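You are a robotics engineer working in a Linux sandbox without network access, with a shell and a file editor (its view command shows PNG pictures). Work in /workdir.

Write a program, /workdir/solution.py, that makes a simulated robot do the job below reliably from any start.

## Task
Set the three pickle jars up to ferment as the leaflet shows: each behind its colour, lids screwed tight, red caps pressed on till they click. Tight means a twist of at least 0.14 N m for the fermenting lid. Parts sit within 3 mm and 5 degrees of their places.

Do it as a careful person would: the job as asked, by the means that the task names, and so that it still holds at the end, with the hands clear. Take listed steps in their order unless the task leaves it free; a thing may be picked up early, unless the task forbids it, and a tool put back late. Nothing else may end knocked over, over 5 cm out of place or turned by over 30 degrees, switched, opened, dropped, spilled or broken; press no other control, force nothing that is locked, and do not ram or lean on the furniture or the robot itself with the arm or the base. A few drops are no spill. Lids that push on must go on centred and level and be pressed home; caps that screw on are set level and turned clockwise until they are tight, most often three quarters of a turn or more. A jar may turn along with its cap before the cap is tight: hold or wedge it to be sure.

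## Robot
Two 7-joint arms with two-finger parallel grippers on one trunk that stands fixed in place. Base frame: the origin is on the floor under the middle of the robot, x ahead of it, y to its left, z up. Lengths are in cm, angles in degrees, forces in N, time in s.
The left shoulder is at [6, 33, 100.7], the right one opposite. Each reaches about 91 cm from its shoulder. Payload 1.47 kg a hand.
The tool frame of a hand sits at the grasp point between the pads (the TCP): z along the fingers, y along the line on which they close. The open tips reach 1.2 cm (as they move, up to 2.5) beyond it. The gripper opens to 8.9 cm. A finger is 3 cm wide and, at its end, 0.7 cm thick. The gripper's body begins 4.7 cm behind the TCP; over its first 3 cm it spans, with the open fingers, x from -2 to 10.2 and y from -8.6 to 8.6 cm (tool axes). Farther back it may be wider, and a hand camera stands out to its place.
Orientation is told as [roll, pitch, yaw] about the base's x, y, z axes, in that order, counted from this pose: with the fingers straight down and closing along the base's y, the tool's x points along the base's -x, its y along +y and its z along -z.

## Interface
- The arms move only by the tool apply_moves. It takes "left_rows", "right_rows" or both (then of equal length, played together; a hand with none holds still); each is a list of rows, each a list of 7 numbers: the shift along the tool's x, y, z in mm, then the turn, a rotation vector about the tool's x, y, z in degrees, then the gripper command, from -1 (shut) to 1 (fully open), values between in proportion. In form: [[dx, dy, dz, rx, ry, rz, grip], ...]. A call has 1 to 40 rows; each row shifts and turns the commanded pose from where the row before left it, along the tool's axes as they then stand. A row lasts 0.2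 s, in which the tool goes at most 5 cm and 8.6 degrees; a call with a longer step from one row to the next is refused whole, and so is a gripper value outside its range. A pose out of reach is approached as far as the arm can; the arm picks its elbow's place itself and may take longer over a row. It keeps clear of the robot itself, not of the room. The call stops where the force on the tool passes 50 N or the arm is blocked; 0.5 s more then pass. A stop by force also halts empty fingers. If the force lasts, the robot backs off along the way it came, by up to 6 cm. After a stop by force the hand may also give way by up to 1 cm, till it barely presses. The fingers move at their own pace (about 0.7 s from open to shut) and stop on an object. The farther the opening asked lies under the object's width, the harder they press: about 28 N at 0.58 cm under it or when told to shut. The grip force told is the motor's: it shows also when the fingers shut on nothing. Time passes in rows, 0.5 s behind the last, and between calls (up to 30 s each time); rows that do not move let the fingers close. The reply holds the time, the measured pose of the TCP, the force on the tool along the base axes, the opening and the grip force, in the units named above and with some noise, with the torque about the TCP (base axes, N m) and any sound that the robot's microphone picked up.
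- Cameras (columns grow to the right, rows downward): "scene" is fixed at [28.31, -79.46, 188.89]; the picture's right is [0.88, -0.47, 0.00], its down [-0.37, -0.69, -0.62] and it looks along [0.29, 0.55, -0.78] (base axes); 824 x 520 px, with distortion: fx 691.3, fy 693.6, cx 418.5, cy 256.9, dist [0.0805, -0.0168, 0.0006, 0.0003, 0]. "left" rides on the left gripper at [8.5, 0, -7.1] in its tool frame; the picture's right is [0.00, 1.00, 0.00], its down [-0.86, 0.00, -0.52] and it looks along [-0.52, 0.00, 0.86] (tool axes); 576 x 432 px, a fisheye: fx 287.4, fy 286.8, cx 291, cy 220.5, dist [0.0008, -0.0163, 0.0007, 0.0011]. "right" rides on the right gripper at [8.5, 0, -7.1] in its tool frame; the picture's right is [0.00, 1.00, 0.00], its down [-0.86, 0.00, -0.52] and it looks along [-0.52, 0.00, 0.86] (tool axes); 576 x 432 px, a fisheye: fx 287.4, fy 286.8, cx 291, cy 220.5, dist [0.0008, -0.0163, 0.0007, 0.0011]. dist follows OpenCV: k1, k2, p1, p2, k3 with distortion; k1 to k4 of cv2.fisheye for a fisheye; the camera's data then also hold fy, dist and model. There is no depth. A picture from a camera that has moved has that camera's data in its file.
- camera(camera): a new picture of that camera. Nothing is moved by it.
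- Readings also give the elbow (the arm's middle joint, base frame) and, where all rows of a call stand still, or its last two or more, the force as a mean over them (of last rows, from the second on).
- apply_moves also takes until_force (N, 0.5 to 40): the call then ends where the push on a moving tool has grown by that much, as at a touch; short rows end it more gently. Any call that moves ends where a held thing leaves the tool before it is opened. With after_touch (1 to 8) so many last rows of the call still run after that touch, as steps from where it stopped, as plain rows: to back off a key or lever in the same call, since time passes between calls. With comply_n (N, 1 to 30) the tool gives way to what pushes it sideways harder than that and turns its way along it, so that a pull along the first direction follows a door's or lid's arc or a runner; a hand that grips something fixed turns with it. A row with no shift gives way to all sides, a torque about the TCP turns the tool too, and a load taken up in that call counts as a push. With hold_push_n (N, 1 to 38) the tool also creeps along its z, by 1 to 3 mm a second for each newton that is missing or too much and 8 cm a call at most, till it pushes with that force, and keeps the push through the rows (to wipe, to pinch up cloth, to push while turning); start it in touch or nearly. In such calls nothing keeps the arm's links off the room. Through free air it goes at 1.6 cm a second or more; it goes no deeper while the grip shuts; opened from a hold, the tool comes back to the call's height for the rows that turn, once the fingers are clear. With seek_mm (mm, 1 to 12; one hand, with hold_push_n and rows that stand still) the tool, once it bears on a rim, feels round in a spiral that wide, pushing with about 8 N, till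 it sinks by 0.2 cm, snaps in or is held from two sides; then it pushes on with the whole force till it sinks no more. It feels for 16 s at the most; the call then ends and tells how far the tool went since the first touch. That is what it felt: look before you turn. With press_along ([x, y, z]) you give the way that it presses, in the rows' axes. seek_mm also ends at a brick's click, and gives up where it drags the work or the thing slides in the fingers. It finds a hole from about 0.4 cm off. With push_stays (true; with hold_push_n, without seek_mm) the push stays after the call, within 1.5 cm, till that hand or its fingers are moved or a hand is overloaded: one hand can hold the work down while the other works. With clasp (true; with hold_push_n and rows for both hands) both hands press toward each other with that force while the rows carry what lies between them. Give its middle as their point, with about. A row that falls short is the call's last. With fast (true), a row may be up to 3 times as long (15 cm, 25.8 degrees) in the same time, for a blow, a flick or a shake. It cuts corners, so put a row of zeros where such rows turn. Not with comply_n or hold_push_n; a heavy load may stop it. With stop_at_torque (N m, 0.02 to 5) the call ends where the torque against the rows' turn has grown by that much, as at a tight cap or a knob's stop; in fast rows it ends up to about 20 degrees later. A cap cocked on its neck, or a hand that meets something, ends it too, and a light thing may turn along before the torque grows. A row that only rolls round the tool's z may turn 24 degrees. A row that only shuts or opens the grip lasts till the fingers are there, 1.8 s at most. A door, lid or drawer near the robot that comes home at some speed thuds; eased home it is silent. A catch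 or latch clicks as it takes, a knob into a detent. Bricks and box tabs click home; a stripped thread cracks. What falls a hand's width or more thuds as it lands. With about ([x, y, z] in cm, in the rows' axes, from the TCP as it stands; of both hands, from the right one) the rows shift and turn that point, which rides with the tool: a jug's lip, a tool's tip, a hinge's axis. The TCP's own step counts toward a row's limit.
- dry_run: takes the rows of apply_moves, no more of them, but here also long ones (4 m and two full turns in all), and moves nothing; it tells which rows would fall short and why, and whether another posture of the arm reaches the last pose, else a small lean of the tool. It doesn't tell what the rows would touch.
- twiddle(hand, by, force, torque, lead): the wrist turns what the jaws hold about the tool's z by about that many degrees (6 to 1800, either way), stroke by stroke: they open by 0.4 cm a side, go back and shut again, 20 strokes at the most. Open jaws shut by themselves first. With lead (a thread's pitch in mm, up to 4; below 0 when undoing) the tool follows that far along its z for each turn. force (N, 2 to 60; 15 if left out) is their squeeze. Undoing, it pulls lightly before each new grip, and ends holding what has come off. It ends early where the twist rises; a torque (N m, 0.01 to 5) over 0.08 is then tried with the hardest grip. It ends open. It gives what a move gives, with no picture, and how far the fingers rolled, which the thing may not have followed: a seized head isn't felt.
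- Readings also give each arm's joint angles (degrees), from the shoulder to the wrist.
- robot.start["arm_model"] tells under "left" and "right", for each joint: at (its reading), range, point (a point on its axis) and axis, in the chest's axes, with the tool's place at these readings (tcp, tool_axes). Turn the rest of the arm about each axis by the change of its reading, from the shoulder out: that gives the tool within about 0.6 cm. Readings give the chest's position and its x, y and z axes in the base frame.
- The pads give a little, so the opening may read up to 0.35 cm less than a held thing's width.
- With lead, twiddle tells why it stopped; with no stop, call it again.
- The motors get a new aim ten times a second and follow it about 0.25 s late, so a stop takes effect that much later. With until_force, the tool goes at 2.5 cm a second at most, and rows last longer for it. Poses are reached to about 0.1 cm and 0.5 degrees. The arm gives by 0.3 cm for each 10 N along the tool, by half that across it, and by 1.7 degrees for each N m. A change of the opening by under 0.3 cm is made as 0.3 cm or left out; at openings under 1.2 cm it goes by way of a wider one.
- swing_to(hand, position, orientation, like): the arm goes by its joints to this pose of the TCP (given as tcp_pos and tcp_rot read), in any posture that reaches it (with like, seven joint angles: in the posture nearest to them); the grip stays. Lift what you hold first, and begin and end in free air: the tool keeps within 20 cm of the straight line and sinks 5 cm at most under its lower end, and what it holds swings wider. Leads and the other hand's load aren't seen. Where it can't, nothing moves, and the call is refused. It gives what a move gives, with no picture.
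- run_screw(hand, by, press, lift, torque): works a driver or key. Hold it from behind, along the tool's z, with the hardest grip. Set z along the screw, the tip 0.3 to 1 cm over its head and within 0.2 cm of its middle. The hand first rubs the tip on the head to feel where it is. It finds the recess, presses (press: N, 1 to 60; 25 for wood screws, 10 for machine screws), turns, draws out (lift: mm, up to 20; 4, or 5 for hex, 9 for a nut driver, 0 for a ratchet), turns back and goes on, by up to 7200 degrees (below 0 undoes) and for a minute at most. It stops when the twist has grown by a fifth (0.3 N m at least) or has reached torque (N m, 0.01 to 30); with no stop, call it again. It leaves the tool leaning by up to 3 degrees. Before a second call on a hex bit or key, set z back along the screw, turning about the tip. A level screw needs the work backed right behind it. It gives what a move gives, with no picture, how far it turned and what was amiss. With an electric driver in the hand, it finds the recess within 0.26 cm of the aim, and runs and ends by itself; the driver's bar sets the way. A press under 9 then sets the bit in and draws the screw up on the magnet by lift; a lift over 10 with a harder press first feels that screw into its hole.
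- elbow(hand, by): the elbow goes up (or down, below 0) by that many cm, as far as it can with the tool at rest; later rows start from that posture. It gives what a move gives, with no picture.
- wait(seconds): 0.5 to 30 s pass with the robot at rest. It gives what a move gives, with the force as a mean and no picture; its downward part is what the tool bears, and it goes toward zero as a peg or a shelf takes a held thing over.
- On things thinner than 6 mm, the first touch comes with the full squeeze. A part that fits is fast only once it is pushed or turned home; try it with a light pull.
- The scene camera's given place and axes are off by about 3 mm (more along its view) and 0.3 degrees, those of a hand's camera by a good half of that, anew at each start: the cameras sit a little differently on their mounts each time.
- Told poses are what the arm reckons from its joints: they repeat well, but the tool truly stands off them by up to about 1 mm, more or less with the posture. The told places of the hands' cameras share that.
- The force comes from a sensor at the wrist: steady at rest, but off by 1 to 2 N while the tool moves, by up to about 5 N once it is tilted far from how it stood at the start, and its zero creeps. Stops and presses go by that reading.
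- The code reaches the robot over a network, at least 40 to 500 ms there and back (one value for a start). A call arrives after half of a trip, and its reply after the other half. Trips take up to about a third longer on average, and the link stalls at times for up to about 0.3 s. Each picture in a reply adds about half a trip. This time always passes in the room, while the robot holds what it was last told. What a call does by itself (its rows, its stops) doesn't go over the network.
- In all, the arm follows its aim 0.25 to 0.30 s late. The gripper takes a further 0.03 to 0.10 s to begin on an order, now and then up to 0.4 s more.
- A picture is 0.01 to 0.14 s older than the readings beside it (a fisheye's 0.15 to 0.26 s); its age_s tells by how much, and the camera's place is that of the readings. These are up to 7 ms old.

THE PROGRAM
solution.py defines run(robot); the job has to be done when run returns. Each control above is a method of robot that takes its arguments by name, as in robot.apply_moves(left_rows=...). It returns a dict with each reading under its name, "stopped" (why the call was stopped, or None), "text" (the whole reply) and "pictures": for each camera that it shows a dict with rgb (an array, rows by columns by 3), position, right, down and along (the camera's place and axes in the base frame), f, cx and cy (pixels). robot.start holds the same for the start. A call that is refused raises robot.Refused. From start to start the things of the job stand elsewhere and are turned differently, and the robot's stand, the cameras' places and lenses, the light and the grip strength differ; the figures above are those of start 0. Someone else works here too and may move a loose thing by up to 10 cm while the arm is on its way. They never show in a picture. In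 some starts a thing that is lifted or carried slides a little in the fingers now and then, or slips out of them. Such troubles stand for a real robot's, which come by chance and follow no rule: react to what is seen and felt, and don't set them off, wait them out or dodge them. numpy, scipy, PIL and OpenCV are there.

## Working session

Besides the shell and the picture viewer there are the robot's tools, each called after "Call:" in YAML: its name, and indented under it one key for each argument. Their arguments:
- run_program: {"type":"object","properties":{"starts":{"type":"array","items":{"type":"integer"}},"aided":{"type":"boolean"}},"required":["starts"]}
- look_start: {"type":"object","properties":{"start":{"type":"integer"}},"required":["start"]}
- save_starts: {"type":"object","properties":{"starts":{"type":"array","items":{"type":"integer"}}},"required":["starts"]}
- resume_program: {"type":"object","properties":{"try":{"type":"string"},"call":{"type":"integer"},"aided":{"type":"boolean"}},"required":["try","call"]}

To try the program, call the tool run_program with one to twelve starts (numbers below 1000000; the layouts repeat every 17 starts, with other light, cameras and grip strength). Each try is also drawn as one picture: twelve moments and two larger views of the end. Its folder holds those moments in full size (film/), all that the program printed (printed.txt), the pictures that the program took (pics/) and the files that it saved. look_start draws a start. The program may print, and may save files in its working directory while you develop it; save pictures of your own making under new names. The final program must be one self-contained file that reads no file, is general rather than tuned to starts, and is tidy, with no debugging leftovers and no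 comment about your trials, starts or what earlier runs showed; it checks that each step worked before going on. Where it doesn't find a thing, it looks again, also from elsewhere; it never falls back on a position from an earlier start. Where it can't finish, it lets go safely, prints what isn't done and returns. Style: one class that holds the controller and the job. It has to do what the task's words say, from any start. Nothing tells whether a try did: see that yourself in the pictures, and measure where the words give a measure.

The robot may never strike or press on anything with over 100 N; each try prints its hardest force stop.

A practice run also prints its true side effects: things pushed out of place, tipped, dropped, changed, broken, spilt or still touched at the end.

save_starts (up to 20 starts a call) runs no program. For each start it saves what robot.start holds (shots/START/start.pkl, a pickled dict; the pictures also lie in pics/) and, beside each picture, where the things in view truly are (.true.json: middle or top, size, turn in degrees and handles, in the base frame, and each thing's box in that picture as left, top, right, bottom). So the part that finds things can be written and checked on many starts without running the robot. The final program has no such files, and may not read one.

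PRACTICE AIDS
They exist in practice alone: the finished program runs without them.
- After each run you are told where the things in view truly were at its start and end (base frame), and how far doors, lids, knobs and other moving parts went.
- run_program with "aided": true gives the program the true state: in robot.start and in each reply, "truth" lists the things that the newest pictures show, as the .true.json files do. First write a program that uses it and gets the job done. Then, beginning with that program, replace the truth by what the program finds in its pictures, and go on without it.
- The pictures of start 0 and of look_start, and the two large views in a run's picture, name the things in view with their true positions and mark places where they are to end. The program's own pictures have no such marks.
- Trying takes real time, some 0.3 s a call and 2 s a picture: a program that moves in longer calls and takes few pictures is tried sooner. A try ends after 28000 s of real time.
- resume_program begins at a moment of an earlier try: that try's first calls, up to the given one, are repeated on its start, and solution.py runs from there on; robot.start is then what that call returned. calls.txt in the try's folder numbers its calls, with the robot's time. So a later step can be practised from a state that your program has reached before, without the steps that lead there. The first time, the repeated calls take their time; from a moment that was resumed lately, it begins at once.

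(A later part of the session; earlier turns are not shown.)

View /workdir/dev/a.png

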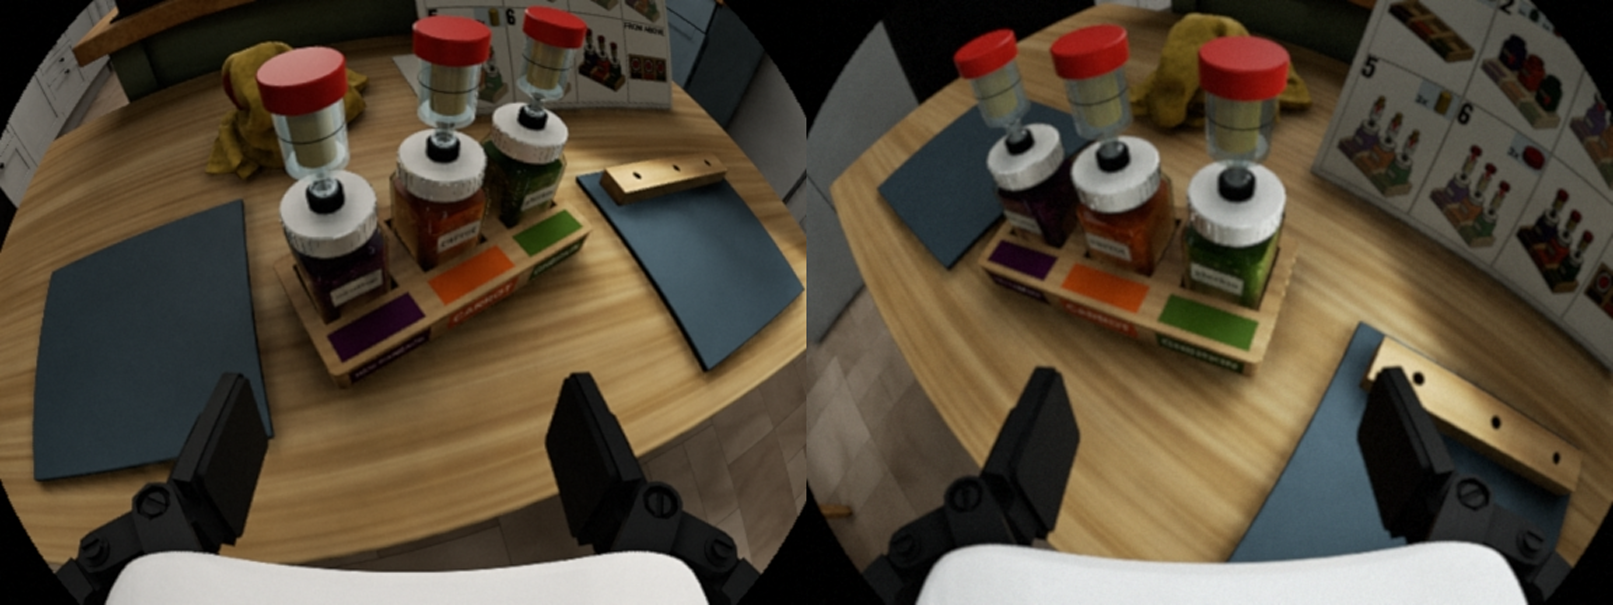

